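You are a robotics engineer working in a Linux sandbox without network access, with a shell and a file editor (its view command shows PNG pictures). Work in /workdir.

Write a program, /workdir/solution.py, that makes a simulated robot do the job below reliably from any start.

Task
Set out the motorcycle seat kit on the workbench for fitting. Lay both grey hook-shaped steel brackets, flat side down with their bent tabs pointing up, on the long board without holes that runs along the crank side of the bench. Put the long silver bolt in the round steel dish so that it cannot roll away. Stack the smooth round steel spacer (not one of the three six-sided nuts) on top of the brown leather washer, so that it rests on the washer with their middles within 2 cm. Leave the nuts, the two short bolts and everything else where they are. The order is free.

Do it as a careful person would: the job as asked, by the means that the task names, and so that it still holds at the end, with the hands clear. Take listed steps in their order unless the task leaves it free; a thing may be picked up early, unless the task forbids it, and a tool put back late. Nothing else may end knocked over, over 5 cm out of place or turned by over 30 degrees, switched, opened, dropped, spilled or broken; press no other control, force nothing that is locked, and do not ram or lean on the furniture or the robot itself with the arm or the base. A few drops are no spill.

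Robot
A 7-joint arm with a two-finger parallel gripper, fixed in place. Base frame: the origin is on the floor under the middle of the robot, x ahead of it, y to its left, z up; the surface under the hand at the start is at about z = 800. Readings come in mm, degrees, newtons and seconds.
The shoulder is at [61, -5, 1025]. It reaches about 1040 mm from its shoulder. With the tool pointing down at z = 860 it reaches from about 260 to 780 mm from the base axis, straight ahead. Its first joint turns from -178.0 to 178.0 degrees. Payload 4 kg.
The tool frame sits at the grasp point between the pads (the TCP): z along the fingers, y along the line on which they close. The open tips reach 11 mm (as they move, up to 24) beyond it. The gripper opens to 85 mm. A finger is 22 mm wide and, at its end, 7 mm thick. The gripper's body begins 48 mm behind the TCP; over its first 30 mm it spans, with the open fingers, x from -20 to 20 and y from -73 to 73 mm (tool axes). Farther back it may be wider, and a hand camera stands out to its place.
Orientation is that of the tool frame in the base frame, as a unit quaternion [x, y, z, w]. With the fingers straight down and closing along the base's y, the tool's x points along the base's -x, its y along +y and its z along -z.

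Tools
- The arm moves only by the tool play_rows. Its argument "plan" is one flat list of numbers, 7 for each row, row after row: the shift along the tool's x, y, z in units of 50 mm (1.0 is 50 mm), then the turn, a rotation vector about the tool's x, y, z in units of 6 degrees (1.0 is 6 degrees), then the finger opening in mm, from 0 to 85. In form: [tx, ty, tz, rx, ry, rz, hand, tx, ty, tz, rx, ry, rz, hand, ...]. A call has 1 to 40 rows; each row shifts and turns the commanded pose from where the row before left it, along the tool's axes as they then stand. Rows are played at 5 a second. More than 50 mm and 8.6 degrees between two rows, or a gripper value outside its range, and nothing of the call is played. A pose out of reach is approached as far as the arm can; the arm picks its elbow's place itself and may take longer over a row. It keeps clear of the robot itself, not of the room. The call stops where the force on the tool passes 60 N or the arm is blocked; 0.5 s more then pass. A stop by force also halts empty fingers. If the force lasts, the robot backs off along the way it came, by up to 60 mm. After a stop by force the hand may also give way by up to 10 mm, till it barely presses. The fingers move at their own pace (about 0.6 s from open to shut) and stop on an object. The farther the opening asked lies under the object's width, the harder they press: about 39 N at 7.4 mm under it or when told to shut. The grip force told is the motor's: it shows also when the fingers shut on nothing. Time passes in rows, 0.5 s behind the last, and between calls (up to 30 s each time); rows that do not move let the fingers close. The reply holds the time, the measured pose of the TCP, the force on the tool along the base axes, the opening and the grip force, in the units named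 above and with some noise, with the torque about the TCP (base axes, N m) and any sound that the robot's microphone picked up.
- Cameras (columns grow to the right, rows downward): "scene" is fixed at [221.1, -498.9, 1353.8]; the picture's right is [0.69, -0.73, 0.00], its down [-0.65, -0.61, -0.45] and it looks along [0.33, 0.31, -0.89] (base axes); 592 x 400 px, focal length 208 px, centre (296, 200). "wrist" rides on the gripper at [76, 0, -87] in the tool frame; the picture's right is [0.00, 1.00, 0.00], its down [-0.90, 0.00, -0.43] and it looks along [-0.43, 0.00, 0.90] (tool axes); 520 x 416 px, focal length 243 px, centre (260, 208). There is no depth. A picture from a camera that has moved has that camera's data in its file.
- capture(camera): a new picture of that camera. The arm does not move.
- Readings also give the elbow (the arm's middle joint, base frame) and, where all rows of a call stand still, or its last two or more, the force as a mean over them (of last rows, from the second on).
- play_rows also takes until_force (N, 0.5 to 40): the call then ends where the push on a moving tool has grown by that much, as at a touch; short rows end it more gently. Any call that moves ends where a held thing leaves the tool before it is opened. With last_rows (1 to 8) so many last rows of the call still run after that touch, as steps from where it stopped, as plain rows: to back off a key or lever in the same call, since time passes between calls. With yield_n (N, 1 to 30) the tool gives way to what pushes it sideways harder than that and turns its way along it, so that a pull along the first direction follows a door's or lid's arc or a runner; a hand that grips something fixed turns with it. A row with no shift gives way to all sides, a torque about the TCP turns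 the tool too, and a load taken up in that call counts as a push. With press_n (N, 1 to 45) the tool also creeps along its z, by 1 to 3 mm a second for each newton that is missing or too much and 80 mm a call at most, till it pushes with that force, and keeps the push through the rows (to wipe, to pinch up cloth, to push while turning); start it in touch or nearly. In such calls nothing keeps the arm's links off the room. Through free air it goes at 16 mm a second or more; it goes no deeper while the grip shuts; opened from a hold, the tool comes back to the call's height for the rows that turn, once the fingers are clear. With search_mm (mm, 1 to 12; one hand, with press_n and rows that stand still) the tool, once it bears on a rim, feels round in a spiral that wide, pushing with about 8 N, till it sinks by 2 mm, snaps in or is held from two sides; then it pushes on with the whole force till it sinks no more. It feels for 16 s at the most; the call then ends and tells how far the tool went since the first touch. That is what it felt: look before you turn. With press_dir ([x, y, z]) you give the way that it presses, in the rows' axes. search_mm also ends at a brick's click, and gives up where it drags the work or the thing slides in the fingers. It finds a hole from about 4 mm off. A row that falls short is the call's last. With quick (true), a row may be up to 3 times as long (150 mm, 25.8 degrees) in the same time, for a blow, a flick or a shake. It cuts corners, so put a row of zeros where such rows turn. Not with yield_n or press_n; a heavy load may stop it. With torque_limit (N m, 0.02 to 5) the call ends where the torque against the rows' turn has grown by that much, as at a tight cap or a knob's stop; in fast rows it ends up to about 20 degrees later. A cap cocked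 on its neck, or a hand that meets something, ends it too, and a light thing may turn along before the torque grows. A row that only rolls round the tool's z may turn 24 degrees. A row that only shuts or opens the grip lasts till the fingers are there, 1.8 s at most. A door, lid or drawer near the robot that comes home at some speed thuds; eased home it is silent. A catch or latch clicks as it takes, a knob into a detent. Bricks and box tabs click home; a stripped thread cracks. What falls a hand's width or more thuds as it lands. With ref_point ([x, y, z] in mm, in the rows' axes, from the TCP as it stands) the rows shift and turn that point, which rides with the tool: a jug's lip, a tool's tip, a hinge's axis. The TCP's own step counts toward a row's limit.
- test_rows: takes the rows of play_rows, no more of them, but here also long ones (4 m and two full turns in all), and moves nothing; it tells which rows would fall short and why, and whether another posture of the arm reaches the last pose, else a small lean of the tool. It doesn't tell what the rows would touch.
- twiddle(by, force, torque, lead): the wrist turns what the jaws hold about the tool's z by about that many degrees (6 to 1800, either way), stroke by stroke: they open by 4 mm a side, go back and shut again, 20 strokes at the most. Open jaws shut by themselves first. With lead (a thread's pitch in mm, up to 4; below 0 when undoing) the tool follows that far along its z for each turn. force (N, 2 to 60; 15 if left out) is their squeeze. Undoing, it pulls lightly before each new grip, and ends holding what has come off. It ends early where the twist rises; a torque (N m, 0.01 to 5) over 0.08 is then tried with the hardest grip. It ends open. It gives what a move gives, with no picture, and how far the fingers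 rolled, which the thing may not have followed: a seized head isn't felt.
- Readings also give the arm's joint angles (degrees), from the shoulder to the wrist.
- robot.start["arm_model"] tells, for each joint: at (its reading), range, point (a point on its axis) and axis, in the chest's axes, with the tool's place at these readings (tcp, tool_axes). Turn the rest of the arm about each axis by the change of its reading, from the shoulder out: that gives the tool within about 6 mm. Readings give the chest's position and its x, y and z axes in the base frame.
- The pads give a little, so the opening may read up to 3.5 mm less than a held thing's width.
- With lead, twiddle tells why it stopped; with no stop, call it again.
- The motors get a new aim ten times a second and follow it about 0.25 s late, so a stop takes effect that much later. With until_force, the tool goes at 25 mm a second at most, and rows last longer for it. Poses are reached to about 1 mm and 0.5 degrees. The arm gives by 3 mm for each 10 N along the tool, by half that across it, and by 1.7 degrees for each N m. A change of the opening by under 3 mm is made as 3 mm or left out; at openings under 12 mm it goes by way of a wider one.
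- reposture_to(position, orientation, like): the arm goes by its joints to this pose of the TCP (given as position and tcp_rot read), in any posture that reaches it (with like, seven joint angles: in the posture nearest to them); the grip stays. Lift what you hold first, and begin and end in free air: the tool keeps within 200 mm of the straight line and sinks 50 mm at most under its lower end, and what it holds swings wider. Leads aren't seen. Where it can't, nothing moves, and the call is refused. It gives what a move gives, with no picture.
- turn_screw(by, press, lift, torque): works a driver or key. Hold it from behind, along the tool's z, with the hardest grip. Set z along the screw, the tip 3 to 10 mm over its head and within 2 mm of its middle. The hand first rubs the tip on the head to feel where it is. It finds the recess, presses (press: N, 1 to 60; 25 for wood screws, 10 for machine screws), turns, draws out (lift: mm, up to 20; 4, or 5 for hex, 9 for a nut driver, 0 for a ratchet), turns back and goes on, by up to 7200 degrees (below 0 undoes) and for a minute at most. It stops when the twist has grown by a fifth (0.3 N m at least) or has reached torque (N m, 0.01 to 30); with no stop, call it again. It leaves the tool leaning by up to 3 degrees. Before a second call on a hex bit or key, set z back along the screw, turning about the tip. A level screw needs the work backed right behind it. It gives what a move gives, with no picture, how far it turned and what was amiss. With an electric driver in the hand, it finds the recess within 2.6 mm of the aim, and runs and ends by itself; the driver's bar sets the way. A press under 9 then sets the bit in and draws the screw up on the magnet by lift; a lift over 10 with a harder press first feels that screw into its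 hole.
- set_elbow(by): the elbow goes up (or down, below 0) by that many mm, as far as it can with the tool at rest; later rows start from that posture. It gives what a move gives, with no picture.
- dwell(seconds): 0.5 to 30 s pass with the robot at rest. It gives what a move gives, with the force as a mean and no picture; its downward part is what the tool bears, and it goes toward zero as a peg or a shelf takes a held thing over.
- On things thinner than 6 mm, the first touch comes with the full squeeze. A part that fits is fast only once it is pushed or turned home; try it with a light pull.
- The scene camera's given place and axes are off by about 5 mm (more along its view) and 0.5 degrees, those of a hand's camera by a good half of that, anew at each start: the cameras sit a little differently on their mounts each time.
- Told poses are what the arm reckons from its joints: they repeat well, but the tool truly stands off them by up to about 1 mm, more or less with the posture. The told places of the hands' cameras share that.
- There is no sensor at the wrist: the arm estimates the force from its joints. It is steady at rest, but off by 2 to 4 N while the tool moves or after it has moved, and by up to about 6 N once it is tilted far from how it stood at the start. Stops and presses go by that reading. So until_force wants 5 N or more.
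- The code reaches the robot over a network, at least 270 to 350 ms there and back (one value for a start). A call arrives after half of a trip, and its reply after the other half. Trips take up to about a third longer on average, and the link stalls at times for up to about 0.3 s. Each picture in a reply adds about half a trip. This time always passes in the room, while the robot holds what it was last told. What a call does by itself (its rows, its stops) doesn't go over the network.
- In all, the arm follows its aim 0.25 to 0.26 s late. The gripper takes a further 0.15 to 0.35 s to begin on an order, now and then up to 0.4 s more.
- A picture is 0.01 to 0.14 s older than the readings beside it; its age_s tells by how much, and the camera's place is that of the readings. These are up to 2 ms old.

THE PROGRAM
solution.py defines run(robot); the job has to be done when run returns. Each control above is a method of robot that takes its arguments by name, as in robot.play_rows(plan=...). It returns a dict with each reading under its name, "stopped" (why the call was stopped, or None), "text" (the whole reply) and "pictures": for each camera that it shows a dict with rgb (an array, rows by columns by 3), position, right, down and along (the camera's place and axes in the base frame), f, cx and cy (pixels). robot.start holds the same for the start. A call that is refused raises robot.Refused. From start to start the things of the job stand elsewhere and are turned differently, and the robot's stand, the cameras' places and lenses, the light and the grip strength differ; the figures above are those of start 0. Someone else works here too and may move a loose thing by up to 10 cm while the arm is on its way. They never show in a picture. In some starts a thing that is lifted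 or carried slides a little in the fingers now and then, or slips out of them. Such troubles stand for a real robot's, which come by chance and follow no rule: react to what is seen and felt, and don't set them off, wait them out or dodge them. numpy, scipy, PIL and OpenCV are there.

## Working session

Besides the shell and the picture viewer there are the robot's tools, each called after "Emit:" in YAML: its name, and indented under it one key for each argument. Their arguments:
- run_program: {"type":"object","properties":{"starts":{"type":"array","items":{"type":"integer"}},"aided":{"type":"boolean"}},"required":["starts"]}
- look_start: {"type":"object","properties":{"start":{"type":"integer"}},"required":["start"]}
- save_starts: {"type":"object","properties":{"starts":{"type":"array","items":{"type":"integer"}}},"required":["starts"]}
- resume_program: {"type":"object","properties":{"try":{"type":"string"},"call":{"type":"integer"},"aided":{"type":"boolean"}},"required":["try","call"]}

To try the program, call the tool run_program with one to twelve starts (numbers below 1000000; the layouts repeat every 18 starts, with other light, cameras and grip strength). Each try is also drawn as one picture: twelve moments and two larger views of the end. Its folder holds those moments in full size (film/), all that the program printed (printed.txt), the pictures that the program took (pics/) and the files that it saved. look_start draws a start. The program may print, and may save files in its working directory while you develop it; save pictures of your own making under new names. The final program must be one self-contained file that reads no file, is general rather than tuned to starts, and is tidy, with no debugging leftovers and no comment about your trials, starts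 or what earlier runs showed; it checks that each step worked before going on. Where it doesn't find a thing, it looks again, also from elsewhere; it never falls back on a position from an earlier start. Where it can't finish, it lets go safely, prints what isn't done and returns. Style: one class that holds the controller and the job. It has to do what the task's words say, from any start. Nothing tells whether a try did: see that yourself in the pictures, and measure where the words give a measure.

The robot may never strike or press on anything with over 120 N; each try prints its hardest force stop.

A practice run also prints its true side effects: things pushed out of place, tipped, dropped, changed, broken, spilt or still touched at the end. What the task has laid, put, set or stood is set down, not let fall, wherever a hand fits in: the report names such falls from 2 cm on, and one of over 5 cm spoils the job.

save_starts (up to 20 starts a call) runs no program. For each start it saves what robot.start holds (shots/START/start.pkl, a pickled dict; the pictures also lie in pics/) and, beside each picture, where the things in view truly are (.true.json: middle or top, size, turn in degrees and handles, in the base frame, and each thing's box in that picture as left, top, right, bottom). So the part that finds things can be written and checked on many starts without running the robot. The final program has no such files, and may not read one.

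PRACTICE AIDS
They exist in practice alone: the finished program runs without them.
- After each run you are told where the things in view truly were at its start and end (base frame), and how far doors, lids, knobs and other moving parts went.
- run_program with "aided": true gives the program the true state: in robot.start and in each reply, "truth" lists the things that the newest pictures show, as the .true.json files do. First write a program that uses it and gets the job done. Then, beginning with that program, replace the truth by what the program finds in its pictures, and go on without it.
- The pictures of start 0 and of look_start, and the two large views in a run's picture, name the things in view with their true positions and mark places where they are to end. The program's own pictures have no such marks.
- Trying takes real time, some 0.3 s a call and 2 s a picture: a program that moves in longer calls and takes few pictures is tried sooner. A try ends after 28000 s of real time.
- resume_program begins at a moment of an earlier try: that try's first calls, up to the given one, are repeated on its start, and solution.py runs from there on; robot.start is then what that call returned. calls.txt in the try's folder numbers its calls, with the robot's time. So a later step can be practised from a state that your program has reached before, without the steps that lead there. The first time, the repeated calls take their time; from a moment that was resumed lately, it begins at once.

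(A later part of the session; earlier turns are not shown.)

```bash
cd /workdir && sed -n 1,470p tmp/main.py
```

```text
"""Sets out the seat kit: both brackets on the plain board, the bolt in the dish, the spacer on the washer.

Lengths are in mm and angles in degrees; heights count from the bench top. Everything is found with the
wrist camera, by fitting outlines to pictures that are redrawn as seen from straight above.

A hand pose is [x, y, z, heading, lean, side]: the heading points from the fingers to the camera, the lean
swings the fingertips that way, and the side tilts them along the line on which they close.
"""
from itertools import chain, combinations, product
from types import SimpleNamespace as Record

import cv2
import numpy as np
from scipy import ndimage
from scipy.interpolate import CubicSpline
from scipy.optimize import least_squares, minimize
from scipy.spatial.transform import Rotation

BENCH_Z = 800.0
BOARD_WIDTH, BENCH_WIDTH = 260.0, 850.0
SHOULDER = np.array([60.0, 0.0, 1025.0])
WRIST_TO_TCP = 309.5
STRETCH = (268.0, 712.0)                    # usable distances from the shoulder to the wrist
CAMERA = np.array([76.0, 0.0, -87.0])       # in the tool frame
OPEN = 85.0

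HOVER, CARRY = 70.0, 26.0                   # room under the fingertips: empty, and with a part
OVERVIEW, SCAN, CLOSE = 470.0, 300.0, 190.0  # camera heights
CELL, MAP_HALF = 10.0, 1200.0               # the map of the bench
TRIES, LOOKS = 6, 40                        # for each part, and for each search

# What the left finger hides in the wrist picture, in pixels; the right one is its mirror image.
FINGER_OPEN = [(0, 305), (75, 300), (115, 250), (140, 236), (188, 236), (190, 285), (165, 345), (260, 345),
               (260, 416), (0, 416)]
FINGER_SHUT = [(0, 380), (135, 275), (175, 275), (190, 224), (260, 224), (260, 416), (0, 416)]


def unit(angle):
    return np.stack([np.cos(np.radians(angle)), np.sin(np.radians(angle))], -1)


def bearing(vector):
    return np.degrees(np.arctan2(vector[..., 1], vector[..., 0]))


def length(vector):
    return np.linalg.norm(vector, axis=-1)


def wrap(angle):
    return (angle + 180) % 360 - 180


def turned(points, angle):
    cos, sin = unit(angle)
    return np.asarray(points, float) @ np.array([[cos, sin], [-sin, cos]])


def azimuth(point):
    return bearing(point[:2] - SHOULDER[:2])


def tool_axes(heading, lean, side):
    return Rotation.from_euler("ZYX", [heading, -lean, side + 180], degrees=True).as_matrix()


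def raised(pose, by):
    return pose + [0, 0, by, 0, 0, 0]


def circles(*radii, count=24):
    return np.vstack([radius * unit(np.arange(count) * 360 / count) for radius in radii])


def strokes(*lines):
    """Cuts polylines (2D or 3D) into an array of 3D segments."""
    lines = [np.pad(np.asarray(line, float), ((0, 0), (0, 3 - len(line[0])))) for line in lines]
    return np.vstack([np.stack([line[:-1], line[1:]], 1) for line in lines])


def arc(radius, start=0, end=360, count=24):
    return radius * unit(np.linspace(start, end, count + 1))


# A shape tells how a thing looks, what room it takes and how it is held, all about its own middle:
#   level, edges          height of the face that is seen, and its outline (with heights above that face)
#   colour, inner, outer  the colour that it has, points on it, and points beside it
#   yaws, grain, accept   turns to try, mm a pixel in the coarse search, and the score of a sure match
#   body                  upright cylinders (x, y, radius, height) that hold it
#   grips                 (x, y, height, heading, extra cost) for the fingertips
#   width, sides          its width between the fingers, and the side tilts that it allows

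def bracket_shape(spine, widths, tab_way):
    """A flat hook along a spine that runs from its eye to the bend, where the tab rises toward `tab_way`."""
    knots = np.arange(len(spine))
    curve, steps = CubicSpline(knots, np.array(spine)), np.linspace(0, knots[-1], 30)
    middle, way = curve(steps), bearing(curve(steps, 1))
    across, half = unit(way + 90), np.interp(steps, knots, widths)[:, None] / 2
    eye, bend, slope = middle[0], middle[-1], unit(55)
    on_tab = lambda flat: np.c_[bend + turned(flat * [slope[0], 1], tab_way), flat[:, 0] * slope[1]]
    tab = np.vstack([[(2, -12.75), (8, -12.75), (15, -12.75)], arc(12.75, -90, 90, 6) + [21.5, 0],
                     [(15, 12.75), (8, 12.75), (2, 12.75)]])
    band = lambda margin: np.vstack([middle + across * (half + margin), middle - across * (half + margin),
                                     eye + arc(half[0] + margin, way[0] + 110, way[0] + 250, 7)])
    return Record(
        level=4, colour="steel", inner=band(-4), outer=band(5),
        edges=strokes(middle + across * half, middle - across * half, eye + arc(4.3, count=8),
                      eye + arc(half[0] - 0.8, way[0] + 100, way[0] + 260, 8), on_tab(tab),
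                      on_tab(arc(4.5, count=6) + [21.5, 0])),
        yaws=range(0, 360, 8), grain=3.0, accept=1.1,
        body=[(*point, 14, 4) for point in middle[::3]] + [(*(bend + 10 * unit(tab_way)), 14, 32)],
        grips=[(*(bend + (2 - back) * unit(tab_way)), 1.6, tab_way, 5 * back) for back in (0, 3)]
        + [(*middle[step], 0.7, way[step], 150) for step in (5, 25)],
        width=26.0, sides=[0])


def bolt_shape():
    """A rod of the bolt's length, either way round."""
    sides = lambda y: [np.c_[np.linspace(-42, 42, 22), np.full(22, side)] for side in (-y, y)]
    ends = lambda x, count: [np.c_[np.full(count, end), np.linspace(-3.5, 3.5, count)] for end in (-x, x)]
    return Record(
        level=5.5, colour="steel", inner=np.vstack(sides(1.8) + ends(47, 5)),
        outer=np.vstack(sides(8) + ends(55, 5)), edges=strokes(*sides(4), *ends(50, 5)),
        yaws=range(0, 180, 5), grain=1.6, accept=0.65, body=[(x, 0, 7, 13) for x in range(-44, 45, 8)],
        grips=[(x, 0, 2.6, 0, 0.7 * abs(x)) for x in (0, -14, 14, -30, 30, -43, 43)], width=8.0,
        sides=[0, -8, 8, -15, 15])


def dish_shape(level, radius):
    return Record(
        level=level, colour="steel", inner=circles(0.6 * radius, radius - 8, count=90),
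        outer=circles(radius + 10, count=90), edges=strokes(arc(radius, count=90)), yaws=[0], grain=2.0, accept=1.0,
        body=[(*point, 5, level) for point in circles(radius - 4, count=60)])


def ring_shape(level, radius, bore, colour, accept):
    return Record(
        level=level, colour=colour, inner=circles(bore + 1.7, radius - 1.7), outer=circles(radius + 3, radius + 4.5),
        edges=strokes(arc(radius), arc(bore)), yaws=[0], grain=1.0, accept=accept, radius=radius, bore=bore,
        body=[(0, 0, radius + 1, level)], grips=[(0, 0, 3.5, heading, 0) for heading in range(0, 180, 15)],
        width=2 * radius, sides=[0, -8, 8])


SHAPES = {
    "narrow bracket": bracket_shape(
        [(-41.5, 14.2), (-34.7, 1.5), (-27.8, -11.1), (-19, -22.3), (-6.4, -29), (8, -28.6), (19.9, -20.6),
         (27.8, -8.8), (33.5, 4.4), (39.3, 17.6)], [25, 25, 25, 26, 27, 26.5, 25.5, 25.5, 25.5, 25.5], 66),
    "wide bracket": bracket_shape(
        [(39.2, 32), (41, 16.8), (42.8, 1.5), (41.9, -13.8), (33.7, -26.7), (20.2, -34.2), (5, -34.4),
         (-9, -28), (-22.5, -20.6), (-36, -13.5)], [28, 28.5, 28, 27.3, 25.5, 25, 26, 26, 26, 26], 151),
    "long bolt": bolt_shape(),
    "dish": dish_shape(42, 74.5),
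    "washer": ring_shape(5, 12, 4.5, "leather", 0.8),
    "spacer": ring_shape(11, 9, 4.3, "steel", 0.72),
    "spacer on washer": ring_shape(16, 9, 4.3, "steel", 0.9),
    "washer's rim": Record(level=5, colour="leather", inner=circles(10.4), outer=circles(14.5),
                           edges=strokes(arc(12)), yaws=[0], grain=1.0, accept=0.68),
}
TWIN = {"narrow bracket": "wide bracket", "wide bracket": "narrow bracket"}
SEAT = {"narrow bracket": "board", "wide bracket": "board", "long bolt": "dish", "spacer": "washer"}
SEAT_HEIGHT = {"board": 0.0, "dish": 13.0, "washer": 5.0}


class KitJob:
    def __init__(self, robot):
        self.robot = robot
        self.state = robot.start
        self.pose = self.measured_pose()        # the pose that was last commanded
        self.opening = OPEN
        self.home = self.pose[:2].copy()
        self.mount = np.zeros(6)                # shift and turn of the camera on its mount
        self.pictures = []
        self.things = {}                        # name -> its latest sure sighting
        self.lost = {}                          # name -> (first picture that counts, where to begin looking)
        self.bumps = []                         # cylinders for what the fingers have met
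        self.held = None
        self.board = None                       # for each cell, its distance from the plain board's edge
        self.bench = False                      # the cells that the board's place tells to be bench
        steps = np.arange(-MAP_HALF, MAP_HALF, CELL)
        self.cells = np.stack(np.meshgrid(steps, steps), -1)

    # ---- The job ----

    def run(self):
        done = dict.fromkeys(SEAT, False)
        try:
            self.survey()
            for name in SEAT:
                done[name] = self.set_out(name)
            for name in SEAT:
                done[name] = self.is_in_place(name) or self.set_out(name)
        except self.robot.Refused as refusal:
            print("The robot refused a call:", refusal)
        self.withdraw()
        for name in SEAT:
            if not done[name]:
                print(f"Not done: the {name} is not seen at its place ({SEAT[name]}).")
        if all(done.values()):
            print("The kit is set out.")

    def survey(self):
        """Maps the bench, finds the board and the kit, and calibrates the camera on the way."""
        self.straighten()
        self.look(self.home, OVERVIEW)
        for _ in range(2):
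            while self.explore(OVERVIEW, self.home, self.pictures):
                pass
            self.find_board()
        for name in ("dish", "narrow bracket", "wide bracket", "long bolt", "washer", "spacer"):
            self.locate(name)
        offset = self.kit_middle() - SHOULDER[:2]
        for roll in (-70, 70):
            self.look(SHOULDER[:2] + offset * min(1, 580 / length(offset)), 245, roll)
        self.calibrate()

    def set_out(self, name):
        """Brings a part to its place, beginning afresh after a slip or when something has moved."""
        for _ in range(TRIES):
            if not self.locate(name):
                return False
            goal = self.goal_for(name)
            if goal is None:
                return False
            if not self.pick(name, goal):
                continue
            placed = self.deliver(goal)
            if (placed or SEAT[name] != "board") and self.is_in_place(name):
                return True
        return False

    def goal_for(self, name):
        """The middle of the part's seat, or the nearest free place well inside the board."""
        if SEAT[name] != "board":
            return self.things[SEAT[name]].xy if self.locate(SEAT[name]) else None
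        if not self.find_board():
            return None
        room = np.minimum(self.board - 105, 185 - abs(length(self.cells - SHOULDER[:2]) - 460))
        for other, thing in self.things.items():
            if other != name:
                room = np.minimum(room, length(self.cells - thing.xy) - 160)
        places, room = self.cells[room > -25], room[room > -25]
        cost = length(places - self.things[name].xy) + 20 * np.maximum(-room, 0)
        return places[cost.argmin()] if len(places) else None

    def is_in_place(self, name):
        """Takes a new look and tells whether the part lies as it should."""
        if name == "spacer":
            return self.is_stacked()
        subject = "dish" if name == "long bolt" else name
        if subject in self.things:
            self.forget(subject)
            self.locate(subject)
        elif subject in self.lost:
            self.locate(subject)
        seen = self.things.get(subject)
        if seen is None:
            return False
        if name == "long bolt":
            others = (self.look(seen.xy + roll * unit(azimuth(seen.xy) + 90), 230, roll) for roll in (40, -40))
            return any(self.shows_bolt_in_dish(picture, seen.xy) for picture in chain([seen.picture], others))
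        return self.board is not None and self.board[self.cell_of(seen.xy)] >= 70

    def is_stacked(self):
        """The spacer is seen within the washer's outline or, where that is too dim to show, at its place."""
        if "washer" not in self.things:
            return False
        likely = False
        for roll in (0, 50, -50):
            place = self.things["washer"].xy
            picture = self.look(place + roll * unit(azimuth(place) + 90), CLOSE, roll)
            washer = self.spot(picture, "washer's rim", place, 30) or self.spot(picture, "washer", place, 150, 1.3)
            if washer:
                self.things["washer"], likely = washer, False
            if self.spot(picture, "spacer on washer", self.things["washer"].xy, 10):
                if washer:
                    return True
                likely = True
        return likely

    def withdraw(self):
        """Sets down what may still be held, and leaves the hand open and clear."""
        try:
            if self.held:
                self.put_back()
            self.move(np.r_[self.pose[:2], max(self.pose[2], BENCH_Z + 150), self.pose[3:]])
            self.set_fingers(OPEN)
        except self.robot.Refused as refusal:
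            print("The hand could not withdraw:", refusal)

    # ---- Picking and placing ----

    def pick(self, name, goal):
        shape, thing = SHAPES[name], self.things[name]
        grip, gape = self.plan_grip(name, goal)
        arrived = grip is not None and self.travel(raised(grip, HOVER))
        self.forget(name)
        seen = arrived and self.spot(self.capture(), name, thing.xy, 12, 0.7)
        if not seen:
            return False
        twist = wrap(2 * (seen.yaw - thing.yaw)) / 2 if len(shape.yaws) > 1 else 0
        if abs(twist) > 10:
            return False
        grip = np.r_[seen.xy + turned(grip[:2] - thing.xy, twist), grip[2], grip[3] + twist, grip[4:]]

        self.move(raised(grip, HOVER), gape)
        if self.feel_down(grip, 50) > 2:
            self.bumps += [(*tip[:2], 6, 4) for tip in self.hand_points(grip, gape)[:2]]
        else:
            self.set_fingers(0)
            if -4 < self.state["width"] - shape.width < (8 if name == "long bolt" else 4):
                self.held = Record(name=name, grip=self.pose.copy(), xy=seen.xy)
                return True
        self.release(gape)
        return False

    def deliver(self, goal):
        """Carries the held part to its place and sets it down. If that fails, the hand ends empty too."""
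        name = self.held.name
        seat = SEAT[name]
        for attempt in range(5):
            landing, _ = self.plan_landing(name, self.held.grip, self.held.xy, goal)
            if landing is None:
                break
            if seat != "board":
                back = 110 if attempt == 2 else 45
                if not self.carry(landing - np.r_[back * unit(landing[3]), 0, 0, 0, 0]):
                    break
                picture = self.capture()
                seen = self.spot(picture, seat, goal, 12, 0.7) or self.spot(picture, seat, goal, 140, 0.9)
                if not seen:
                    continue
                shift, goal = seen.xy - goal, seen.xy
                self.things[seat] = seen
                if length(shift) > 12:
                    continue
                landing[:2] += shift
            if not self.carry(landing):
                break
            if self.set_down(landing):
                self.forget(name, goal)
                return True
            if seat == "board":
                break
        if not self.is_holding():
            self.forget(name, self.pose[:2].copy())
            self.let_go()
        else:
            self.put_back()
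            if seat != "board":
                self.forget(seat)
        return False

    def put_back(self):
        self.carry(self.held.grip)
        self.feel_down(np.r_[self.pose[:2], self.held.grip[2] + 1, self.pose[3:]], 20)
        self.let_go()

    def set_down(self, landing):
        """Lowers the part and lets go if it got there. The light washer is not pressed on: it would skid."""
        if SEAT[self.held.name] == "washer":
            height = self.feel_down(raised(landing, 1), 20)
        else:
            height = self.feel_down(landing, 20, beyond=10)
        if not (self.is_holding() and abs(height) < 8):
            return False
        self.let_go()
        return True

    def let_go(self):
        self.held = None
        self.release(self.state["width"] + 13)

    def release(self, gape):
        self.set_fingers(gape)
        clear = BENCH_Z + HOVER + 25
        self.move(raised(self.pose, max(clear - self.pose[2], 0)), step=20)
        self.set_fingers(OPEN)

    def is_holding(self):
        return self.state["width"] > SHAPES[self.held.name].width - 4.5

    def carry(self, pose):
        """Takes the held part to a place over this pose: low, but over whatever stands along the way."""
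        shape = SHAPES[self.held.name]
        body = np.array(shape.body)
        reach = (length(body[:, :2]) + body[:, 2]).max() + length(self.held.grip[:2] - self.held.xy) + 20
        path = self.route(np.r_[pose[:2], self.pose[2], pose[3:]], 28)
        room = np.full(len(path), CARRY)
        for x, y, radius, height in self.obstacles():
            beyond = np.maximum(length(path[:, :2] - [x, y]) - radius - reach, 0)
            room = np.maximum(room, height + 10 - 0.6 * beyond)
        if SEAT[self.held.name] == "dish":
            room[:] = room.max()
        path[:, 2] = self.held.grip[2] + room
        for leg in (self.route(np.r_[self.pose[:2], path[0, 2], self.pose[3:]], 8), path):
            if not (self.follow(leg) or (not self.state["stopped"] and self.move(self.pose))):
                return False
        return self.is_holding()

    def feel_down(self, pose, start, beyond=0):
        """Goes down to a pose, or beyond it, but stops at a touch. Gives the height over the pose at the end."""
        self.move(raised(pose, start), step=20)
        for force in (6, 11):
            heights = np.r_[np.arange(50, 14, -4), np.arange(13.5, -beyond, -1.5), -beyond]
            path = [raised(pose, height) for height in heights if height < self.pose[2] - pose[2]]
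            if not path or self.follow(path, until_force=force) or self.pose[2] - pose[2] < 2:
                break
        return self.pose[2] - pose[2]

    # ---- Planning ----

    def plan_grip(self, name, goal):
        """The hand pose and finger opening that take the part best and let it be set down at the goal."""
        shape, thing = SHAPES[name], self.things[name]
        on_washer = name == "spacer" and length(thing.xy - goal) < 24
        obstacles = self.obstacles(name, "washer" if on_washer else name)
        view = self.detail(thing.picture, thing.xy, 100, 5)
        options = []
        for site, flip, lean, side in product(shape.grips, (0, 180), range(0, 46, 5), shape.sides):
            height, way, cost = site[2:]
            axes = tool_axes(thing.yaw + way + flip, lean, side)
            tip = axes @ [-5.5 * min(lean / 20, 1), 0, self.tip_reach(shape.width)]
            lowest = abs(axes[2]) @ [11, shape.width / 2 + 7, self.tip_reach(shape.width)] + 2.5 * on_washer
            pose = np.r_[thing.xy + turned(site[:2], thing.yaw) - tip[:2], BENCH_Z + height + lowest,
                         thing.yaw + way + flip, lean, side]
            if not self.can_reach(pose):
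                continue
            cost += lean + 3 * abs(side) + 0.03 * abs(wrap(pose[3] - azimuth(pose)))
            for gape, tightness in ((shape.width + 15, 0), (shape.width + 9, 15)):
                clearance, crowding = self.crowding(pose, gape, obstacles, view)
                if clearance > -3:
                    options.append((cost + tightness + crowding, pose, gape))
        best, least = (None, None), np.inf
        for cost, pose, gape in sorted(options, key=lambda option: option[0]):
            if cost >= least - 5:
                break
            cost += self.plan_landing(name, pose, thing.xy, goal)[1]
            if cost < least:
                best, least = (pose, gape), cost
        return best

    def plan_landing(self, name, grip, xy, goal):
        """The pose that sets down at the goal what `grip` took at xy, as level as it lay, and its cost."""
        seat = SEAT[name]
        obstacles = self.obstacles(name, "washer" if seat == "washer" else name)
        view = None
        best, least = None, np.inf
        for heading in azimuth(goal) + np.arange(-120, 121, 15):
            pose = np.r_[goal + turned(grip[:2] - xy, heading - grip[3]), grip[2] + SEAT_HEIGHT[seat], heading,
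                         grip[4:]]
            if not self.can_reach(pose):
                continue
            if view is None and seat == "washer":
                view = self.detail(self.things[seat].picture, goal, 50, 5)
            cost = (0.02 * abs(wrap(heading - grip[3])) + 0.03 * abs(wrap(heading - azimuth(goal)))
                    + self.crowding(pose, SHAPES[name].width + 13, obstacles, view)[1])
            if cost < least:
                best, least = pose, cost
        return best, least

    def crowding(self, pose, gape, obstacles, view):
        """The hand's distance from known things, and a cost for that and for fingertips off the bare bench."""
        points = self.hand_points(pose, gape)
        beside = length(points[:, None, :2] - obstacles[:, :2]) - obstacles[:, 2]
        above = points[:, 2:] - BENCH_Z - obstacles[:, 3]
        clearance = np.maximum(beside, above).min(initial=np.inf)
        cost = 10 * max(0, 6 - clearance)
        if view is not None:
            patches = (points[:6, None, :2] + circles(3, count=6)).reshape(-1, 2)
            cost += 60 * self.sample(view, "clutter", patches).mean()
```

```bash
cd /workdir && sed -n 470,930p tmp/main.py
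```

```text
            cost += 60 * self.sample(view, "clutter", patches).mean()
        return clearance, cost

    def obstacles(self, *but):
        cylinders = list(self.bumps)
        for name, thing in self.things.items():
            if name not in but:
                cylinders += [(*(thing.xy + turned(part[:2], thing.yaw)), *part[2:]) for part in SHAPES[name].body]
        return np.reshape(cylinders, (-1, 4))

    def hand_points(self, pose, gape):
        """Points on the outside of the hand, those of the fingertips first."""
        sections = [(0, 11, gape / 2 + 4), (0, 11, gape / 2 + 7), (14, 11, gape / 2 + 9), (26, 11, gape / 2 + 11),
                    (37, 11, gape / 2 + 14), (45, 16, gape / 2 + 30), (70, 20, 73), (70, 20, 25), (110, 40, 25)]
        points = [(x * depth, y * span, self.tip_reach(gape) - back)
                  for back, depth, span in sections for x in (0, -1, 1) for y in (-1, 1)]
        return pose[:3] + np.array(points) @ tool_axes(*pose[3:]).T

    @staticmethod
    def tip_reach(opening):
        """How far beyond the TCP the fingertips reach as their linkage swings."""
        return 11 + 0.94 * (np.sqrt(57.15 ** 2 - (opening / 2 - 4.9) ** 2) - 43.04)

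    @staticmethod
    def stretch(pose):
        return length(pose[:3] - WRIST_TO_TCP * tool_axes(*pose[3:])[:, 2] - SHOULDER)

    def can_reach(self, pose):
        return (abs(wrap(pose[3] - azimuth(pose))) <= 140 and length(pose[:2] - SHOULDER[:2]) > 220
                and self.stretch(pose) > STRETCH[0] and self.stretch(raised(pose, 50)) < STRETCH[1])

    # ---- Searching ----

    def locate(self, name):
        """Makes sure that a thing's place is known: looks closely at likely spots, and further afield."""
        if name in self.things:
            return True
        first, hint = self.lost.get(name, (0, self.kit_middle()))
        height = CLOSE + SHAPES[name].level
        leads = [Record(xy=hint, grade=1, sure=False)] if name in self.lost else []
        visited, scanned, bar = [], first, 0.7
        visits = lambda lead: sum(length(lead.xy - place) < 25 for place in visited)
        promise = lambda lead: (visits(lead) < 3) * (
            lead.grade - 0.25 * visits(lead) - max(length(lead.xy - hint) - 200, 0) / 600)
        for _ in range(LOOKS):
            bench = self.bench_map(90) & (length(self.cells - SHOULDER[:2]) < 980)
            for picture in self.pictures[scanned:]:
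                leads += [lead for lead in self.sightings(picture, name) if bench[self.cell_of(lead.xy)]]
            scanned = len(self.pictures)
            sure = [lead for lead in leads if lead.sure]
            if sure:
                self.things[name] = max(sure, key=lambda lead: lead.grade)
                return True
            lead = max(leads, key=promise, default=None)
            if lead and promise(lead) >= bar:
                count = visits(lead)
                self.look(lead.xy + 35 * min(count, 1) * unit(140 * count), height, (0, 50, -50)[count])
                visited.append(lead.xy)
                leads = [other for other in leads if length(other.xy - lead.xy) >= 25]
            elif any(self.explore(level, hint, self.pictures[first:]) for level in (SCAN, CLOSE)) or bar > 0.3:
                bar = max(0.85 * bar, 0.25)
            else:
                break
        self.forget(name, hint)
        return False

    def forget(self, name, hint=None):
        """Drops what is known of a thing; the next search for it begins at the hint, or where it was."""
        thing = self.things.pop(name, None)
        if hint is None:
            hint = thing.xy if thing else self.lost[name][1]
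        self.lost[name] = (len(self.pictures), hint)

    def kit_middle(self):
        return np.mean([thing.xy for thing in self.things.values()] or [self.home], 0)

    def explore(self, height, hint, pictures):
        """Looks at a part of the bench near the hint that these pictures don't yet show from this height."""
        radius = length(self.cells - SHOULDER[:2])
        unseen = (self.bench_map(30) | (self.wood_map() == 0)) & (radius > 230) & (radius < 950)
        stands = self.bench_map(0) & (radius > 280) & (radius < 880)
        for picture in pictures:
            if picture.height < height + 60:
                near = length(self.cells - picture.aim)
                unseen &= ~(ndimage.binary_erosion(picture.shown, iterations=2) & (near < 0.8 * height))
                stands &= near > 0.4 * height
        gain = ndimage.gaussian_filter(unseen.astype(float), 0.25 * height / CELL) * stands
        worth = np.where(gain > 0.3, gain * np.exp(-length(self.cells - hint) / height), 0)
        if not worth.any():
            return False
        self.look(self.cells.reshape(-1, 2)[worth.argmax()], height)
        return True

    def wood_map(self):
        """For each cell: above 0 for bare wood, below 0 for anything else, 0 where no picture tells."""
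        return np.sign(sum(picture.wood for picture in self.pictures))

    def bench_map(self, margin):
        """The cells of the bench top, with its holes and what lies on it, and those within a margin of it."""
        disc = lambda size: cv2.getStructuringElement(cv2.MORPH_ELLIPSE, (size, size))
        bench = cv2.morphologyEx((self.wood_map() > 0).astype(np.uint8), cv2.MORPH_OPEN, disc(9))
        bench = (cv2.morphologyEx(bench, cv2.MORPH_CLOSE, disc(19)) > 0) | (length(self.cells - self.home) < 60)
        return CELL * ndimage.distance_transform_edt(~(bench | self.bench)) <= margin

    def find_board(self):
        """The plain board is the one strip of unbroken wood of its width with none on either side of it."""
        if self.board is not None:
            return True
        wood = self.wood_map().astype(np.float32)
        across = abs(np.arange(-19, 20)) * CELL - BOARD_WIDTH / 2
        inside, flanks = across < -10, (across > 10) & (across < 55)
        profile = inside / inside.sum() - flanks / flanks.sum()
        middle = (len(wood) / 2, len(wood) / 2)
        best = (0, 0, None)
        for angle in np.arange(0, 180, 1.5):
            upright = cv2.warpAffine(wood, cv2.getRotationMatrix2D(middle, angle, 1), wood.shape)
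            score = cv2.sepFilter2D(upright, -1, np.full(45, 1 / 45), profile)
            row, column = np.unravel_index(score.argmax(), score.shape)
            if score[row, column] > best[0]:
                best = (score[row, column], angle, turned(self.cells[row, column], angle))
        score, angle, point = best
        if score < 1.3:
            return False
        along, across = np.moveaxis(turned(self.cells - point, -angle), -1, 0)
        wood, strip = ndimage.median_filter(wood, 5), abs(across) <= BOARD_WIDTH / 2
        core = along[CELL * ndimage.distance_transform_edt(strip & (wood > 0)) > 65]
        between_ends = (along > core.min() - 65) & (along < core.max() + 65)
        self.board = CELL * (ndimage.distance_transform_edt(strip & between_ends & (wood >= 0)) - 0.5)
        beside = (wood > 0) & (abs(along) < 300) & (abs(across) < 450)
        depth = across * np.sign(across[beside].mean()) + BOARD_WIDTH / 2
        self.bench = between_ends & (depth > 0) & (depth < BENCH_WIDTH)
        return True

    @staticmethod
    def cell_of(xy):
        return tuple(np.round(np.clip(xy[::-1] + MAP_HALF, 0, 2 * MAP_HALF - CELL) / CELL).astype(int))

    # ---- Seeing ----

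    def look(self, aim, height, roll=0):
        """Takes a picture from straight over a point, or from as near to that as the arm reaches."""
        way, radius = azimuth(aim), length(aim - SHOULDER[:2])
        upright = 10 if height < 250 else 20
        for lean, turn, back in ((upright, roll, 0), (20, roll / 2, 0), (25, 0, 0), (25, 0, 0.15), (25, 0, 0.3),
                                 (30, 0, 0.4), (35, 0, 0.6), (35, 0, 0.8)):
            eye = np.r_[SHOULDER[:2] + max(radius - back * height, 310) * unit(way), BENCH_Z + height]
            pose = np.r_[eye - tool_axes(way + turn, lean, 0) @ CAMERA, way + turn, lean, 0]
            if self.stretch(pose) < STRETCH[1]:
                break
        self.travel(pose)
        return self.capture(aim)

    def capture(self, aim=None):
        """A new wrist picture. One that is aimed at a point also serves the map and later searches."""
        picture = self.prepared(self.robot.capture(camera="wrist")["pictures"]["wrist"], aim)
        if aim is not None:
            self.pictures.append(picture)
        return picture

    def prepared(self, shot, aim):
        mask = np.zeros(shot["rgb"].shape[:2], np.uint8)
        mask[2:-2, 2:-2] = 1
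        cv2.fillPoly(mask, [np.array(FINGER_OPEN if self.opening == OPEN else FINGER_SHUT)], 0)
        picture = Record(
            rgb=np.asarray(shot["rgb"], np.float32), mask=mask & mask[:, ::-1], eye=np.array(shot["position"], float),
            axes=np.array([shot["right"], shot["down"], shot["along"]], float).T, focus=shot["f"],
            centre=np.array([shot["cx"], shot["cy"]]) - 0.5, height=shot["position"][2] - BENCH_Z, aim=aim,
            matches={})
        view = self.top_view(picture, np.zeros(2), MAP_HALF, 0, CELL)
        red, green, blue = view.rgb.transpose(2, 0, 1)
        warmth = red - blue
        is_wood = (warmth > 0.45 * (view.rgb.mean(-1) + 8)) & (abs(green - blue - 0.6 * warmth) < 0.3 * warmth)
        picture.shown, picture.wood = view.shown, np.where(is_wood, 1.01, -1.0 * (red < 220)) * view.shown
        return picture

    @staticmethod
    def camera(picture, mount):
        """Where the camera truly stood, and its axes."""
        return (picture.eye + picture.axes @ mount[:3],
                picture.axes @ Rotation.from_rotvec(mount[3:], degrees=True).as_matrix())

    def top_view(self, picture, middle, half, level, grain):
        """Redraws a square of a level plane as seen from straight above, at `grain` mm a pixel."""
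        eye, axes = self.camera(picture, self.mount)
        steps, drop = np.arange(-half, half, grain), eye[2] - BENCH_Z - level
        x, y = np.meshgrid(steps + middle[0] - eye[0], steps + middle[1] - eye[1])
        rays = np.stack([x, y, np.full_like(x, -drop)], -1) @ axes
        pixels = (rays[..., :2] / np.maximum(rays[..., 2:], 1) * picture.focus + picture.centre).astype(np.float32)
        coarseness = grain * picture.focus / drop
        rgb = cv2.GaussianBlur(picture.rgb, (0, 0), 0.4 * coarseness) if coarseness > 1.3 else picture.rgb
        return Record(
            rgb=cv2.remap(rgb, pixels, None, cv2.INTER_LINEAR, borderMode=cv2.BORDER_REPLICATE),
            shown=(cv2.remap(picture.mask, pixels, None, cv2.INTER_NEAREST) > 0) & (np.hypot(x, y) < 1.2 * drop),
            corner=middle - half, grain=grain, blur=max(1, 1 / coarseness), nadir=eye[:2], drop=drop)

    @staticmethod
    def described(view):
        """Adds layers that change little with the light: edge direction as a doubled angle, and colours."""
        smooth = lambda layer, sigma: cv2.GaussianBlur(layer, (0, 0), sigma * view.blur)
        red, green, blue = smooth(view.rgb, 0.56).transpose(2, 0, 1)
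        grey = (red + green + blue) / 3 + 8
        yellow, ruddy, view.light = (red - blue) / grey, (red - 2 * green + blue) / grey, np.log(grey)
        down, right = np.gradient([smooth(layer, 0.4) * view.blur for layer in (view.light, yellow, 2.5 * ruddy)],
                                  axis=(1, 2))
        weight = view.shown / ((right ** 2 + down ** 2).sum(0) + 0.07 ** 2)
        view.cos, view.sin = (down ** 2 - right ** 2).sum(0) * weight, -2 * (right * down).sum(0) * weight
        view.steel = (np.clip(1.3 - np.maximum(yellow, -yellow / 3) / 0.4, 0, 1) - 0.5) * view.shown
        view.leather = 2.5 * np.clip(np.minimum(ruddy, yellow - 0.35), -0.2, 0.4) * view.shown
        view.hue = (green - blue) / np.maximum(red - blue, 5)
        view.clutter = np.clip(np.maximum(2 * view.steel, view.leather), 0, 1)
        return view

    def detail(self, picture, middle, half, level):
        return self.described(self.top_view(picture, middle, half, level, 0.7 * (picture.height - level) / picture.focus))

    @staticmethod
    def sample(view, layer, points):
        at = (points - view.corner) / view.grain
        return ndimage.map_coordinates(np.asarray(getattr(view, layer), np.float32), at.T[::-1], order=1)

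    @staticmethod
    def pattern(shape, yaw, outline):
        """(layer, points, weights) whose weighted sum over a view scores a shape with this outline."""
        doubled = unit(2 * bearing(outline[:, 1] - outline[:, 0])) / len(outline)
        terms = [("cos", outline.mean(1), doubled[:, 0]), ("sin", outline.mean(1), doubled[:, 1])]
        for points, sign in ((shape.inner, 1), (shape.outer, -1)):
            terms.append((shape.colour, turned(points, yaw), np.full(len(points), sign / len(points))))
        return terms

    def score(self, view, shape, xy, yaw):
        """How well the shape fits here, with its raised parts drawn where the camera would see them."""
        spread = view.drop / (view.drop - shape.edges[..., 2:])
        outline = (turned(shape.edges[..., :2], yaw) + xy - view.nadir) * spread + view.nadir - xy
        return sum(self.sample(view, layer, xy + points) @ weights
                   for layer, points, weights in self.pattern(shape, yaw, outline))

    def ring_score(self, view, shape, xy):
        """Tells smooth rings from nuts, screws and holes: two round edges of full size, with an even face between."""
        at = lambda layer, radius: self.sample(view, layer, xy + circles(radius))
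        cos, sin = unit(2 * bearing(circles(1)) + 180).T
        edge = lambda radius: np.mean(at("cos", radius) * cos + at("sin", radius) * sin)
        outline = min(edge(shape.bore), edge(shape.radius))
        face, beside = (shape.bore + shape.radius) / 2, shape.radius + 3
        light = at("light", face)
        uneven = (np.median(abs(at("light", shape.bore + 1.6) - at("light", shape.radius - 1.6)))
                  + np.median(abs(light - np.roll(light, 2))))
        contrast = np.percentile(at(shape.colour, face) - at(shape.colour, beside), 25)
        if shape.colour == "steel":
            too_small = max(0, edge(shape.radius - 1.8) - edge(shape.radius + 0.6))
            dark_bore = np.clip(np.median(light) - np.median(at("light", 2.2)), -1, 1)
            return outline - 0.5 * uneven + 0.2 * contrast - 0.8 * too_small + 0.17 * dark_bore
        too_dark = max(0, np.median(at("light", beside) - light) - 0.5)
        too_red = max(0, 0.27 - np.median(at("hue", face)))
        return outline - 1.5 * uneven + 2.5 * np.clip(contrast, -0.3, 0.3) - too_dark - 3 * too_red

    def rod_score(self, view, xy, yaw):
        """Tells the bolt from spanners and rails: two straight edges, its width apart, that stop at its ends."""
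        def mean(layer, side, start=-40, end=40):
            points = np.c_[np.arange(start, end, 2), np.full((end - start) // 2, side)]
            return self.sample(view, layer, xy + turned(points, yaw)).mean()

        def edge(side, start, if_hidden):
            cos, sin, shown = (mean(layer, side, start, start + 26) for layer in ("cos", "sin", "shown"))
            return unit(2 * yaw) @ [cos, sin] + if_hidden * (1 - shown)

        shank = min(edge(side, start, 0.5) for start in (-39, -13, 13) for side in (-3.7, 3.7))
        beyond = max(min(edge(side, start, 0) for side in (-4, 4)) for start in (-80, 55))
        core, flank, beside = ((mean("steel", -side) + mean("steel", side)) / 2 for side in (1.5, 5.5, 10))
        return shank - max(beyond, 0) + 0.5 * core - max(flank - beside - 0.45, 0)

    def shows_bolt_in_dish(self, picture, dish):
        """The floor of the dish is smooth, so only the bolt draws a long, narrow band of fine detail on it."""
        view = self.top_view(picture, dish, 64, SEAT_HEIGHT["dish"] + 5, 1.0)
        light = cv2.GaussianBlur(np.log(view.rgb.mean(-1) + 80), (0, 0), 0.7)
        relief = ndimage.grey_closing(light, 7) - ndimage.grey_opening(light, 7)
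        floor = np.hypot(*np.mgrid[-64:64, -64:64]) < 57
        relief *= (floor & view.shown) / (np.median(relief[floor]) + 0.04)
        for yaw in range(0, 180, 4):
            band = cv2.blur(cv2.warpAffine(relief, cv2.getRotationMatrix2D((64, 64), yaw, 1), relief.shape), (12, 9))
            band -= np.minimum(np.roll(band, 13, 0), np.roll(band, -13, 0))
            if ndimage.minimum_filter1d(band, 60, mode="constant").max() > 1.7:
                return True
        return False

    def matches(self, picture, name, middle, half):
        """The best fits of a shape within a square. A grade of 1 or more is a convincing one."""
        shape = SHAPES[name]
        size, is_ring = length(shape.outer).max(), name in ("washer", "spacer")
        grain = max(shape.grain, 0.7 * picture.height / picture.focus)
        view = self.described(self.top_view(picture, middle, half + size, shape.level, grain))
        reach, scores = int(size / grain) + 3, []
        for yaw in shape.yaws:
            kernels = {}
            for layer, points, weights in self.pattern(shape, yaw, turned(shape.edges[..., :2], yaw)):
                kernel = kernels.setdefault(layer, np.zeros((2 * reach + 1, 2 * reach + 1), np.float32))
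                np.add.at(kernel, tuple(np.round(points / grain).astype(int).T[::-1] + reach), weights)
            scores.append(sum(cv2.filter2D(getattr(view, layer).astype(np.float32), -1, kernel,
                                           borderType=cv2.BORDER_CONSTANT) for layer, kernel in kernels.items()))
        best = np.max(scores, 0)
        peaks = np.argwhere((best == ndimage.maximum_filter(best, reach)) & (best > 0.2))
        found = []
        for row, column in sorted(peaks, key=lambda peak: -best[tuple(peak)])[:12 if is_ring else 3]:
            yaw = shape.yaws[np.argmax([score[row, column] for score in scores])]
            guess = np.r_[view.corner + grain * np.array([column, row]), yaw]
            fine = self.detail(picture, guess[:2], size + 30, shape.level)
            fit = minimize(lambda p: -self.score(fine, shape, p[:2], p[2]), guess, method="Nelder-Mead", options=dict(
                initial_simplex=guess + np.vstack([np.zeros(3), np.diag([1, 1, 2])]), xatol=0.1, fatol=0.002))
            xy, yaw = fit.x[:2], fit.x[2]
            shown = self.sample(fine, "shown", xy + turned(shape.outer, yaw)).mean()
            if name == "long bolt":
                score = self.rod_score(fine, xy, yaw)
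            else:
                score = self.ring_score(fine, shape, xy) if is_ring else -fit.fun / max(shown, 0.7)
            found.append(Record(xy=xy, yaw=yaw, grade=score / shape.accept, shown=shown, picture=picture))
        return found

    def sightings(self, picture, name):
        """Where an aimed picture may show a thing. Only a good, whole, close view from above is a sure one."""
        for each in {name, TWIN.get(name, name)} - set(picture.matches):
            picture.matches[each] = self.matches(picture, each, picture.eye[:2], picture.height)
        close = picture.height < CLOSE + SHAPES[name].level + 25
        found = []
        for match in picture.matches[name]:
            rivals = picture.matches.get(TWIN.get(name), [])
            if not any(rival.grade > match.grade and length(rival.xy - match.xy) < 40 for rival in rivals):
                match.sure = (close and match.grade >= 1 and match.shown > 0.8
                              and length(match.xy - picture.aim) < 0.4 * picture.height)
                found.append(match)
        return found

    def spot(self, picture, name, place, within, grade=1.0):
        """The best sighting of a thing near a place, if it is good enough."""
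        near = [match for match in self.matches(picture, name, place, within + 5)
                if match.grade >= grade and length(match.xy - place) <= within]
        return max(near, key=lambda match: match.grade, default=None)

    def calibrate(self):
        """Finds how the camera sits on its mount, such that all pictures agree on the grain of the bench."""
        low = [picture for picture in self.pictures if picture.height < SCAN + 30][-16:]
        ties = [(a, b, *self.tie_points(a, b)) for a, b in combinations(low, 2) if length(a.eye - b.eye) < 300]

        def on_bench(picture, points, mount):
            eye, axes = self.camera(picture, mount)
            rays = (np.c_[points, np.full(len(points), BENCH_Z)] - picture.eye) @ picture.axes @ axes.T
            return eye[:2] + rays[:, :2] * (BENCH_Z - eye[2]) / rays[:, 2:]

        def misfit(mount):
            gaps = [(on_bench(a, in_a, mount) - on_bench(b, in_b, mount)).ravel() for a, b, in_a, in_b in ties]
            return np.concatenate(gaps + [mount / [4, 4, 4, 0.4, 0.4, 0.4]])

        mount = np.zeros(6)
        for scale in (4, 0.7):
            mount = least_squares(misfit, mount, loss="cauchy", f_scale=scale).x
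        if length(mount[:3]) < 15 and length(mount[3:]) < 2:
            self.mount = mount

    def tie_points(self, a, b):
        """Points of the wood that two pictures both show, placed as each of them tells."""
        middle = (a.eye + b.eye) / 2
        height = middle[2] - BENCH_Z
        views = [self.top_view(picture, middle[:2], height, 0, height / a.focus) for picture in (a, b)]
        textures, usable = [], True
        for view in views:
            light = np.log(view.rgb.mean(-1) + 8)
            relief = cv2.GaussianBlur(light, (0, 0), 1) - cv2.GaussianBlur(light, (0, 0), 5)
            textures.append((128 + 120 * np.tanh(5 * relief)).astype(np.uint8))
            red, green, blue = cv2.GaussianBlur(view.rgb, (0, 0), 4).transpose(2, 0, 1)
            usable = usable & view.shown & (red - blue > 0.5 * green)
        usable = cv2.erode(usable.astype(np.uint8), np.ones((15, 15)))
        in_a = cv2.goodFeaturesToTrack(textures[0], 150, 0.03, 10, mask=usable, blockSize=7)
        if in_a is None:
            return np.zeros((0, 2)), np.zeros((0, 2))
        in_b, there, _ = cv2.calcOpticalFlowPyrLK(*textures, in_a, None, winSize=(21, 21), maxLevel=2)
        again, back, _ = cv2.calcOpticalFlowPyrLK(*textures[::-1], in_b, None, winSize=(21, 21), maxLevel=2)
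        good = ((there & back) > 0) & (length(again - in_a) < 0.4)
        return [views[0].corner + views[0].grain * points[good] for points in (in_a, in_b)]

    # ---- Moving ----

    def measured_pose(self):
        heading, pitch, roll = Rotation.from_quat(self.state["tcp_rot"]).as_euler("ZYX", degrees=True)
        return np.r_[self.state["position"], heading, -pitch, wrap(roll - 180)]

    def straighten(self):
        """Rises and takes the posture with the elbow up and the camera on the far side of the hand."""
        self.move(raised(self.pose, max(BENCH_Z + 200 - self.pose[2], 0)))
        way = azimuth(self.pose)
        radius = np.clip(length(self.pose[:2] - SHOULDER[:2]), 380, 520)
        for height in (360, 300, 250):
            pose = np.r_[SHOULDER[:2] + radius * unit(way), BENCH_Z + height, way, 20, 0]
            try:
                self.state = self.robot.reposture_to(
                    position=pose[:3].tolist(), like=[float(way), 20, 0, 60, 0, 70, 0],
                    orientation=Rotation.from_matrix(tool_axes(*pose[3:])).as_quat().tolist())
            except self.robot.Refused:
                continue
            self.pose = self.measured_pose() if self.state["stopped"] else pose
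            return

    def travel(self, pose):
        """Moves the open hand through free air, by way of a fresh posture if it doesn't get there."""
        if self.move(pose, OPEN) or (not self.state["stopped"] and self.move(pose)):
            return True
        self.straighten()
        return self.move(pose) or (not self.state["stopped"] and self.move(pose))

    def set_fingers(self, opening):
        return self.move(self.pose, opening)

    def move(self, goal, opening=None, step=45, **guard):
        self.opening = self.opening if opening is None else opening
        return self.follow(self.route(goal, step), **guard)

    def route(self, goal, step):
        """Poses that lead to the goal in a sweep round the shoulder, the wrist never rolling through its stop."""
        start, end = (np.r_[azimuth(pose), length(pose[:2] - SHOULDER[:2]), pose[2], wrap(pose[3] - azimuth(pose)),
                            pose[4:]] for pose in (self.pose, goal))
        change = end - start
        travel = length([np.radians(change[0]) * max(start[1], end[1]), change[1], change[2]])
        turn = length([change[0] + change[3], change[4], change[5]])
        count = int(np.ceil(max(travel / step, turn / 7.5, 1)))
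        way, radius, z, roll, lean, side = np.linspace(start, end, count + 1)[1:].T
        return np.c_[SHOULDER[:2] + radius[:, None] * unit(way), z, way + roll, lean, side]

    def follow(self, path, **guard):
        """Plays a path of poses and tells whether the hand got to its end."""
        rows = []
        for before, after in zip([self.pose, *path], path):
            axes = tool_axes(*before[3:])
            turn = Rotation.from_matrix(axes.T @ tool_axes(*after[3:])).as_rotvec(degrees=True)
            rows.append(np.r_[(after[:3] - before[:3]) @ axes / 50, turn / 6, self.opening])
        for first in range(0, len(rows), 40):
            self.state = self.robot.play_rows(plan=np.ravel(rows[first:first + 40]).tolist(), **guard)
            if self.state["stopped"]:
                break
        self.pose, measured = path[-1].copy(), self.measured_pose()
        stopped = self.state["stopped"]
        if not stopped:
            return length(measured[:3] - self.pose[:3]) < 4
        if guard and "measured" not in stopped:
            self.pose[2] = measured[2]
        else:
            self.pose = measured
        return False


def run(robot):
    KitJob(robot).run()
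```

```bash
cd /workdir && cat tmp/tail.py; ls runs/023_start64; head -c 3000 runs/023_start64/calls.txt; python3 tmp/sum.py 023
```

```text
# ---- DEV TAIL ----
import time as _t, pickle as _pk, traceback as _tb
_truth={}; _seen=[]; _depth=[0]; _shots=[]
def _f(x):
    if isinstance(x,np.ndarray): return str(np.round(x,1).tolist()) if x.size<9 else 'arr%s'%(x.shape,)
    if isinstance(x,Record):
        if hasattr(x,'grade'): return '<%s y%.0f g%.2f s%.2f>'%(_f(x.xy),x.yaw,x.grade,x.shown)
        return 'pic%d'%getattr(x,'n',-1)
    if isinstance(x,(float,np.floating)): return '%.1f'%x
    if isinstance(x,(list,tuple)): return '('+','.join(_f(i) for i in x[:3])+')'
    return str(x)
def _log(*a): print(' '*_depth[0]+' '.join(map(str,a)),file=open('log.txt','a'))
def _wrap(name,enter=False,extra=None):
    fn=getattr(KitJob,name)
    def w(self,*a,**k):
        if name=='locate' and a[0] in self.things: return True
        if enter: _log('>',name,*map(_f,a),'t=%.0f'%self.state.get('time',0)); _depth[0]+=1
        try: r=fn(self,*a,**k)
        finally: _depth[0]-=enter
        if name!='follow' or not r: _log('<' if enter else '.',name,*map(_f,a if name!='follow' else [a[0][-1]]),'=',_f(r),extra(self,a,r) if extra else '')
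        return r
    setattr(KitJob,name,w)
_prep=KitJob.prepared
def _prepared(self,shot,aim):
    p=_prep(self,shot,aim); p.n=len(_shots); _shots.append(dict(pic=shot,aim=aim,opening=self.opening,mount=self.mount.copy(),pose=self.pose.copy(),truth=dict(_truth),seen=list(_seen))); return p
KitJob.prepared=_prepared
for _n in('set_out','pick','deliver','is_in_place','put_back'): _wrap(_n,True)
_wrap('locate',True,lambda s,a,r:_f(s.things.get(a[0])))
for _n in('shows_bolt_in_dish','look','spot','plan_grip','feel_down','straighten','goal_for','find_board'): _wrap(_n)
_wrap('calibrate',False,lambda s,a,r:_f(s.mount))
_wrap('follow',False,lambda s,a,r:'%s w%.1f f%.0f %s'%((s.state['stopped'] or '')[:50],s.state['width'],s.state['grip_force'],'' if r or s.state['stopped'] else str(s.state['position'])+str(s.state['joint angles'])))
class _Spy:
    def __init__(s,r): s._r=r
    def __getattr__(s,n): return getattr(s._r,n)
    def capture(s,**k):
        o=s._r.capture(**k); _seen[:]=o.get('truth') or []
        for t in _seen: _truth[t['name']]=t
        return o
def run(robot):
    j=KitJob(_Spy(robot)); t0=_t.process_time()
    try: j.run()
    except Exception: print(_tb.format_exc())
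    finally:
        print('pics',len(_shots),'cpu %.0f'%(_t.process_time()-t0))
        _pk.dump(dict(shots=_shots,board=j.board,wood=j.wood_map()),open('dev.pkl','wb'))
calls.txt
dev.pkl
film
film.png
log.txt
pics
printed.txt
solution.py
1 1.4 s play_rows
2 9.8 s reposture_to
3 10.9 s play_rows
4 11.2 s capture
5 14.9 s play_rows
6 15.3 s capture
7 22.0 s play_rows
8 22.4 s capture
9 26.0 s play_rows
10 26.4 s capture
11 30.3 s play_rows
12 30.6 s capture
13 36.8 s play_rows
14 37.2 s capture
15 46.9 s play_rows
16 47.3 s capture
17 53.5 s play_rows
18 53.9 s capture
19 70.2 s play_rows
20 70.5 s capture
21 73.0 s play_rows
22 73.3 s capture
23 89.9 s play_rows
24 90.2 s capture
25 95.7 s play_rows
26 96.1 s capture
27 99.4 s play_rows
28 99.7 s capture
29 104.6 s play_rows
30 105.0 s capture
31 110.5 s play_rows
32 110.8 s capture
33 112.8 s play_rows
34 113.8 s play_rows
35 118.3 s play_rows
36 120.3 s play_rows
37 122.4 s play_rows
38 126.1 s play_rows
39 127.1 s play_rows
40 130.2 s play_rows
41 131.5 s play_rows
42 133.3 s play_rows
43 135.2 s play_rows
44 136.6 s play_rows
45 137.0 s capture
46 140.8 s play_rows
47 141.2 s capture
48 143.1 s play_rows
49 144.3 s play_rows
50 148.8 s play_rows
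51 150.5 s play_rows
52 152.2 s play_rows
53 155.7 s play_rows
54 156.8 s play_rows
55 160.0 s play_rows
56 161.9 s play_rows
57 163.4 s play_rows
58 165.1 s play_rows
59 166.9 s play_rows
60 168.2 s play_rows
61 168.5 s capture
62 173.5 s play_rows
63 173.9 s capture
64 175.8 s play_rows
65 176.9 s play_rows
66 181.3 s play_rows
67 182.8 s play_rows
68 184.3 s play_rows
69 186.0 s play_rows
70 188.0 s play_rows
71 191.5 s play_rows
72 191.9 s capture
73 196.3 s play_rows
74 196.7 s capture
75 198.6 s play_rows
76 199.9 s play_rows
77 204.4 s play_rows
78 205.9 s play_rows
79 208.2 s play_rows
80 209.3 s play_rows
81 213.2 s play_rows
82 213.5 s capture
83 214.8 s play_rows
84 215.9 s play_rows
85 217.0 s play_rows
86 218.1 s play_rows
87 219.8 s play_rows
88 221.5 s play_rows
89 223.5 s play_rows
90 225.0 s play_rows
91 226.4 s play_rows
92 228.2 s play_rows
93 229.6 s play_rows
94 229.9 s capture
95 232.8 s play_rows
96 233.8 s play_rows
97 236.1 s play_rows
98 238.3 s reposture_to
99 241.6 s play_rows
100 241.9 s capture
101 243.8 s play_rows
102 245.0 s play_rows
103 249.5 s play_rows
104 250.9 s play_rows
105 253.2 s play_rows
106 256.4 s play_rows
107 256.8 s capture
108 258.8 s play_rows
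109 260.2 s play_rows
110 261.2 s play_rows
111 264.3 s play_rows
112 265.6 s play_rows
113 267.1 s play_rows
114 269.0 s play_rows
115 270.2 s play_rows
116 270.5 s capture
117 274.2 s play_rows
118 274.6 s capture
119 276.7 s play_rows
120 277.1 s capture
121 280.3 s play_rows
122 280.7 s capture
123 285.7 s play_rows
124 286.1 s capture
125 288.2 s play_rows
126 288.6 s capture
127 290.1 s play_rows
128 291.2 s play_rows
023_start55 pics 26 cpu 31 ming 1.20 spot 1.51 td 0.0,0.1,0.0,0.1,0.0,1.0,0.0,0.0 straighten 1 
023_start58 pics 49 cpu 71 ming 1.22 spot 1.23 td 0.0,-0.0,0.0,0.0,0.0,0.0,-0.2,0.0,0.2,0.0,0.0 straighten 1 SLIP deliverfail SLIP deliverfail SLIP deliverfail
023_start60 pics 27 cpu 35 ming 1.34 spot 1.28 td 0.0,-0.4,0.0,-0.9,0.0,0.3,0.0,0.0 straighten 1 
023_start61 pics 25 cpu 27 ming 1.32 spot 1.46 td 0.0,1.2,0.0,-0.4,0.0,1.2,0.0,0.0 straighten 1 
023_start62 pics 30 cpu 36 ming 1.20 spot 1.37 td 0.0,-0.5,0.0,-0.3,0.0,0.8,0.0,0.0 straighten 1 nospot:wide pickfail:wide
023_start63 pics 29 cpu 35 ming 1.21 spot 1.33 td 0.0,-0.5,0.0,1.0,0.0,-0.8,0.0,0.0 straighten 1 
023_start64 pics 31 cpu 40 ming 1.26 spot 1.52 td 0.0,1.4,0.0,2.4,0.0,0.0,30.9,0.0,0.0 straighten 2 short short short short short short short pickfail:long short short short short putback short short SLIP SLIP deliverfail short short
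023_start65 pics 27 cpu 35 ming 1.47 spot 1.53 td 0.0,-0.2,0.0,-0.2,0.0,1.4,0.0,0.0 straighten 1 
023_start69 pics 27 cpu 35 ming 1.36 spot 1.37 td 0.0,-0.9,0.0,-0.4,0.0,0.9,0.0,0.0 straighten 1 
023_start73 pics 30 cpu 33 ming 1.47 spot 1.29 td 0.0,0.0,-0.3,0.0,0.0,0.6,0.0,-0.3,0.0,0.0 straighten 1 SLIP deliverfail SLIP deliverfail
```

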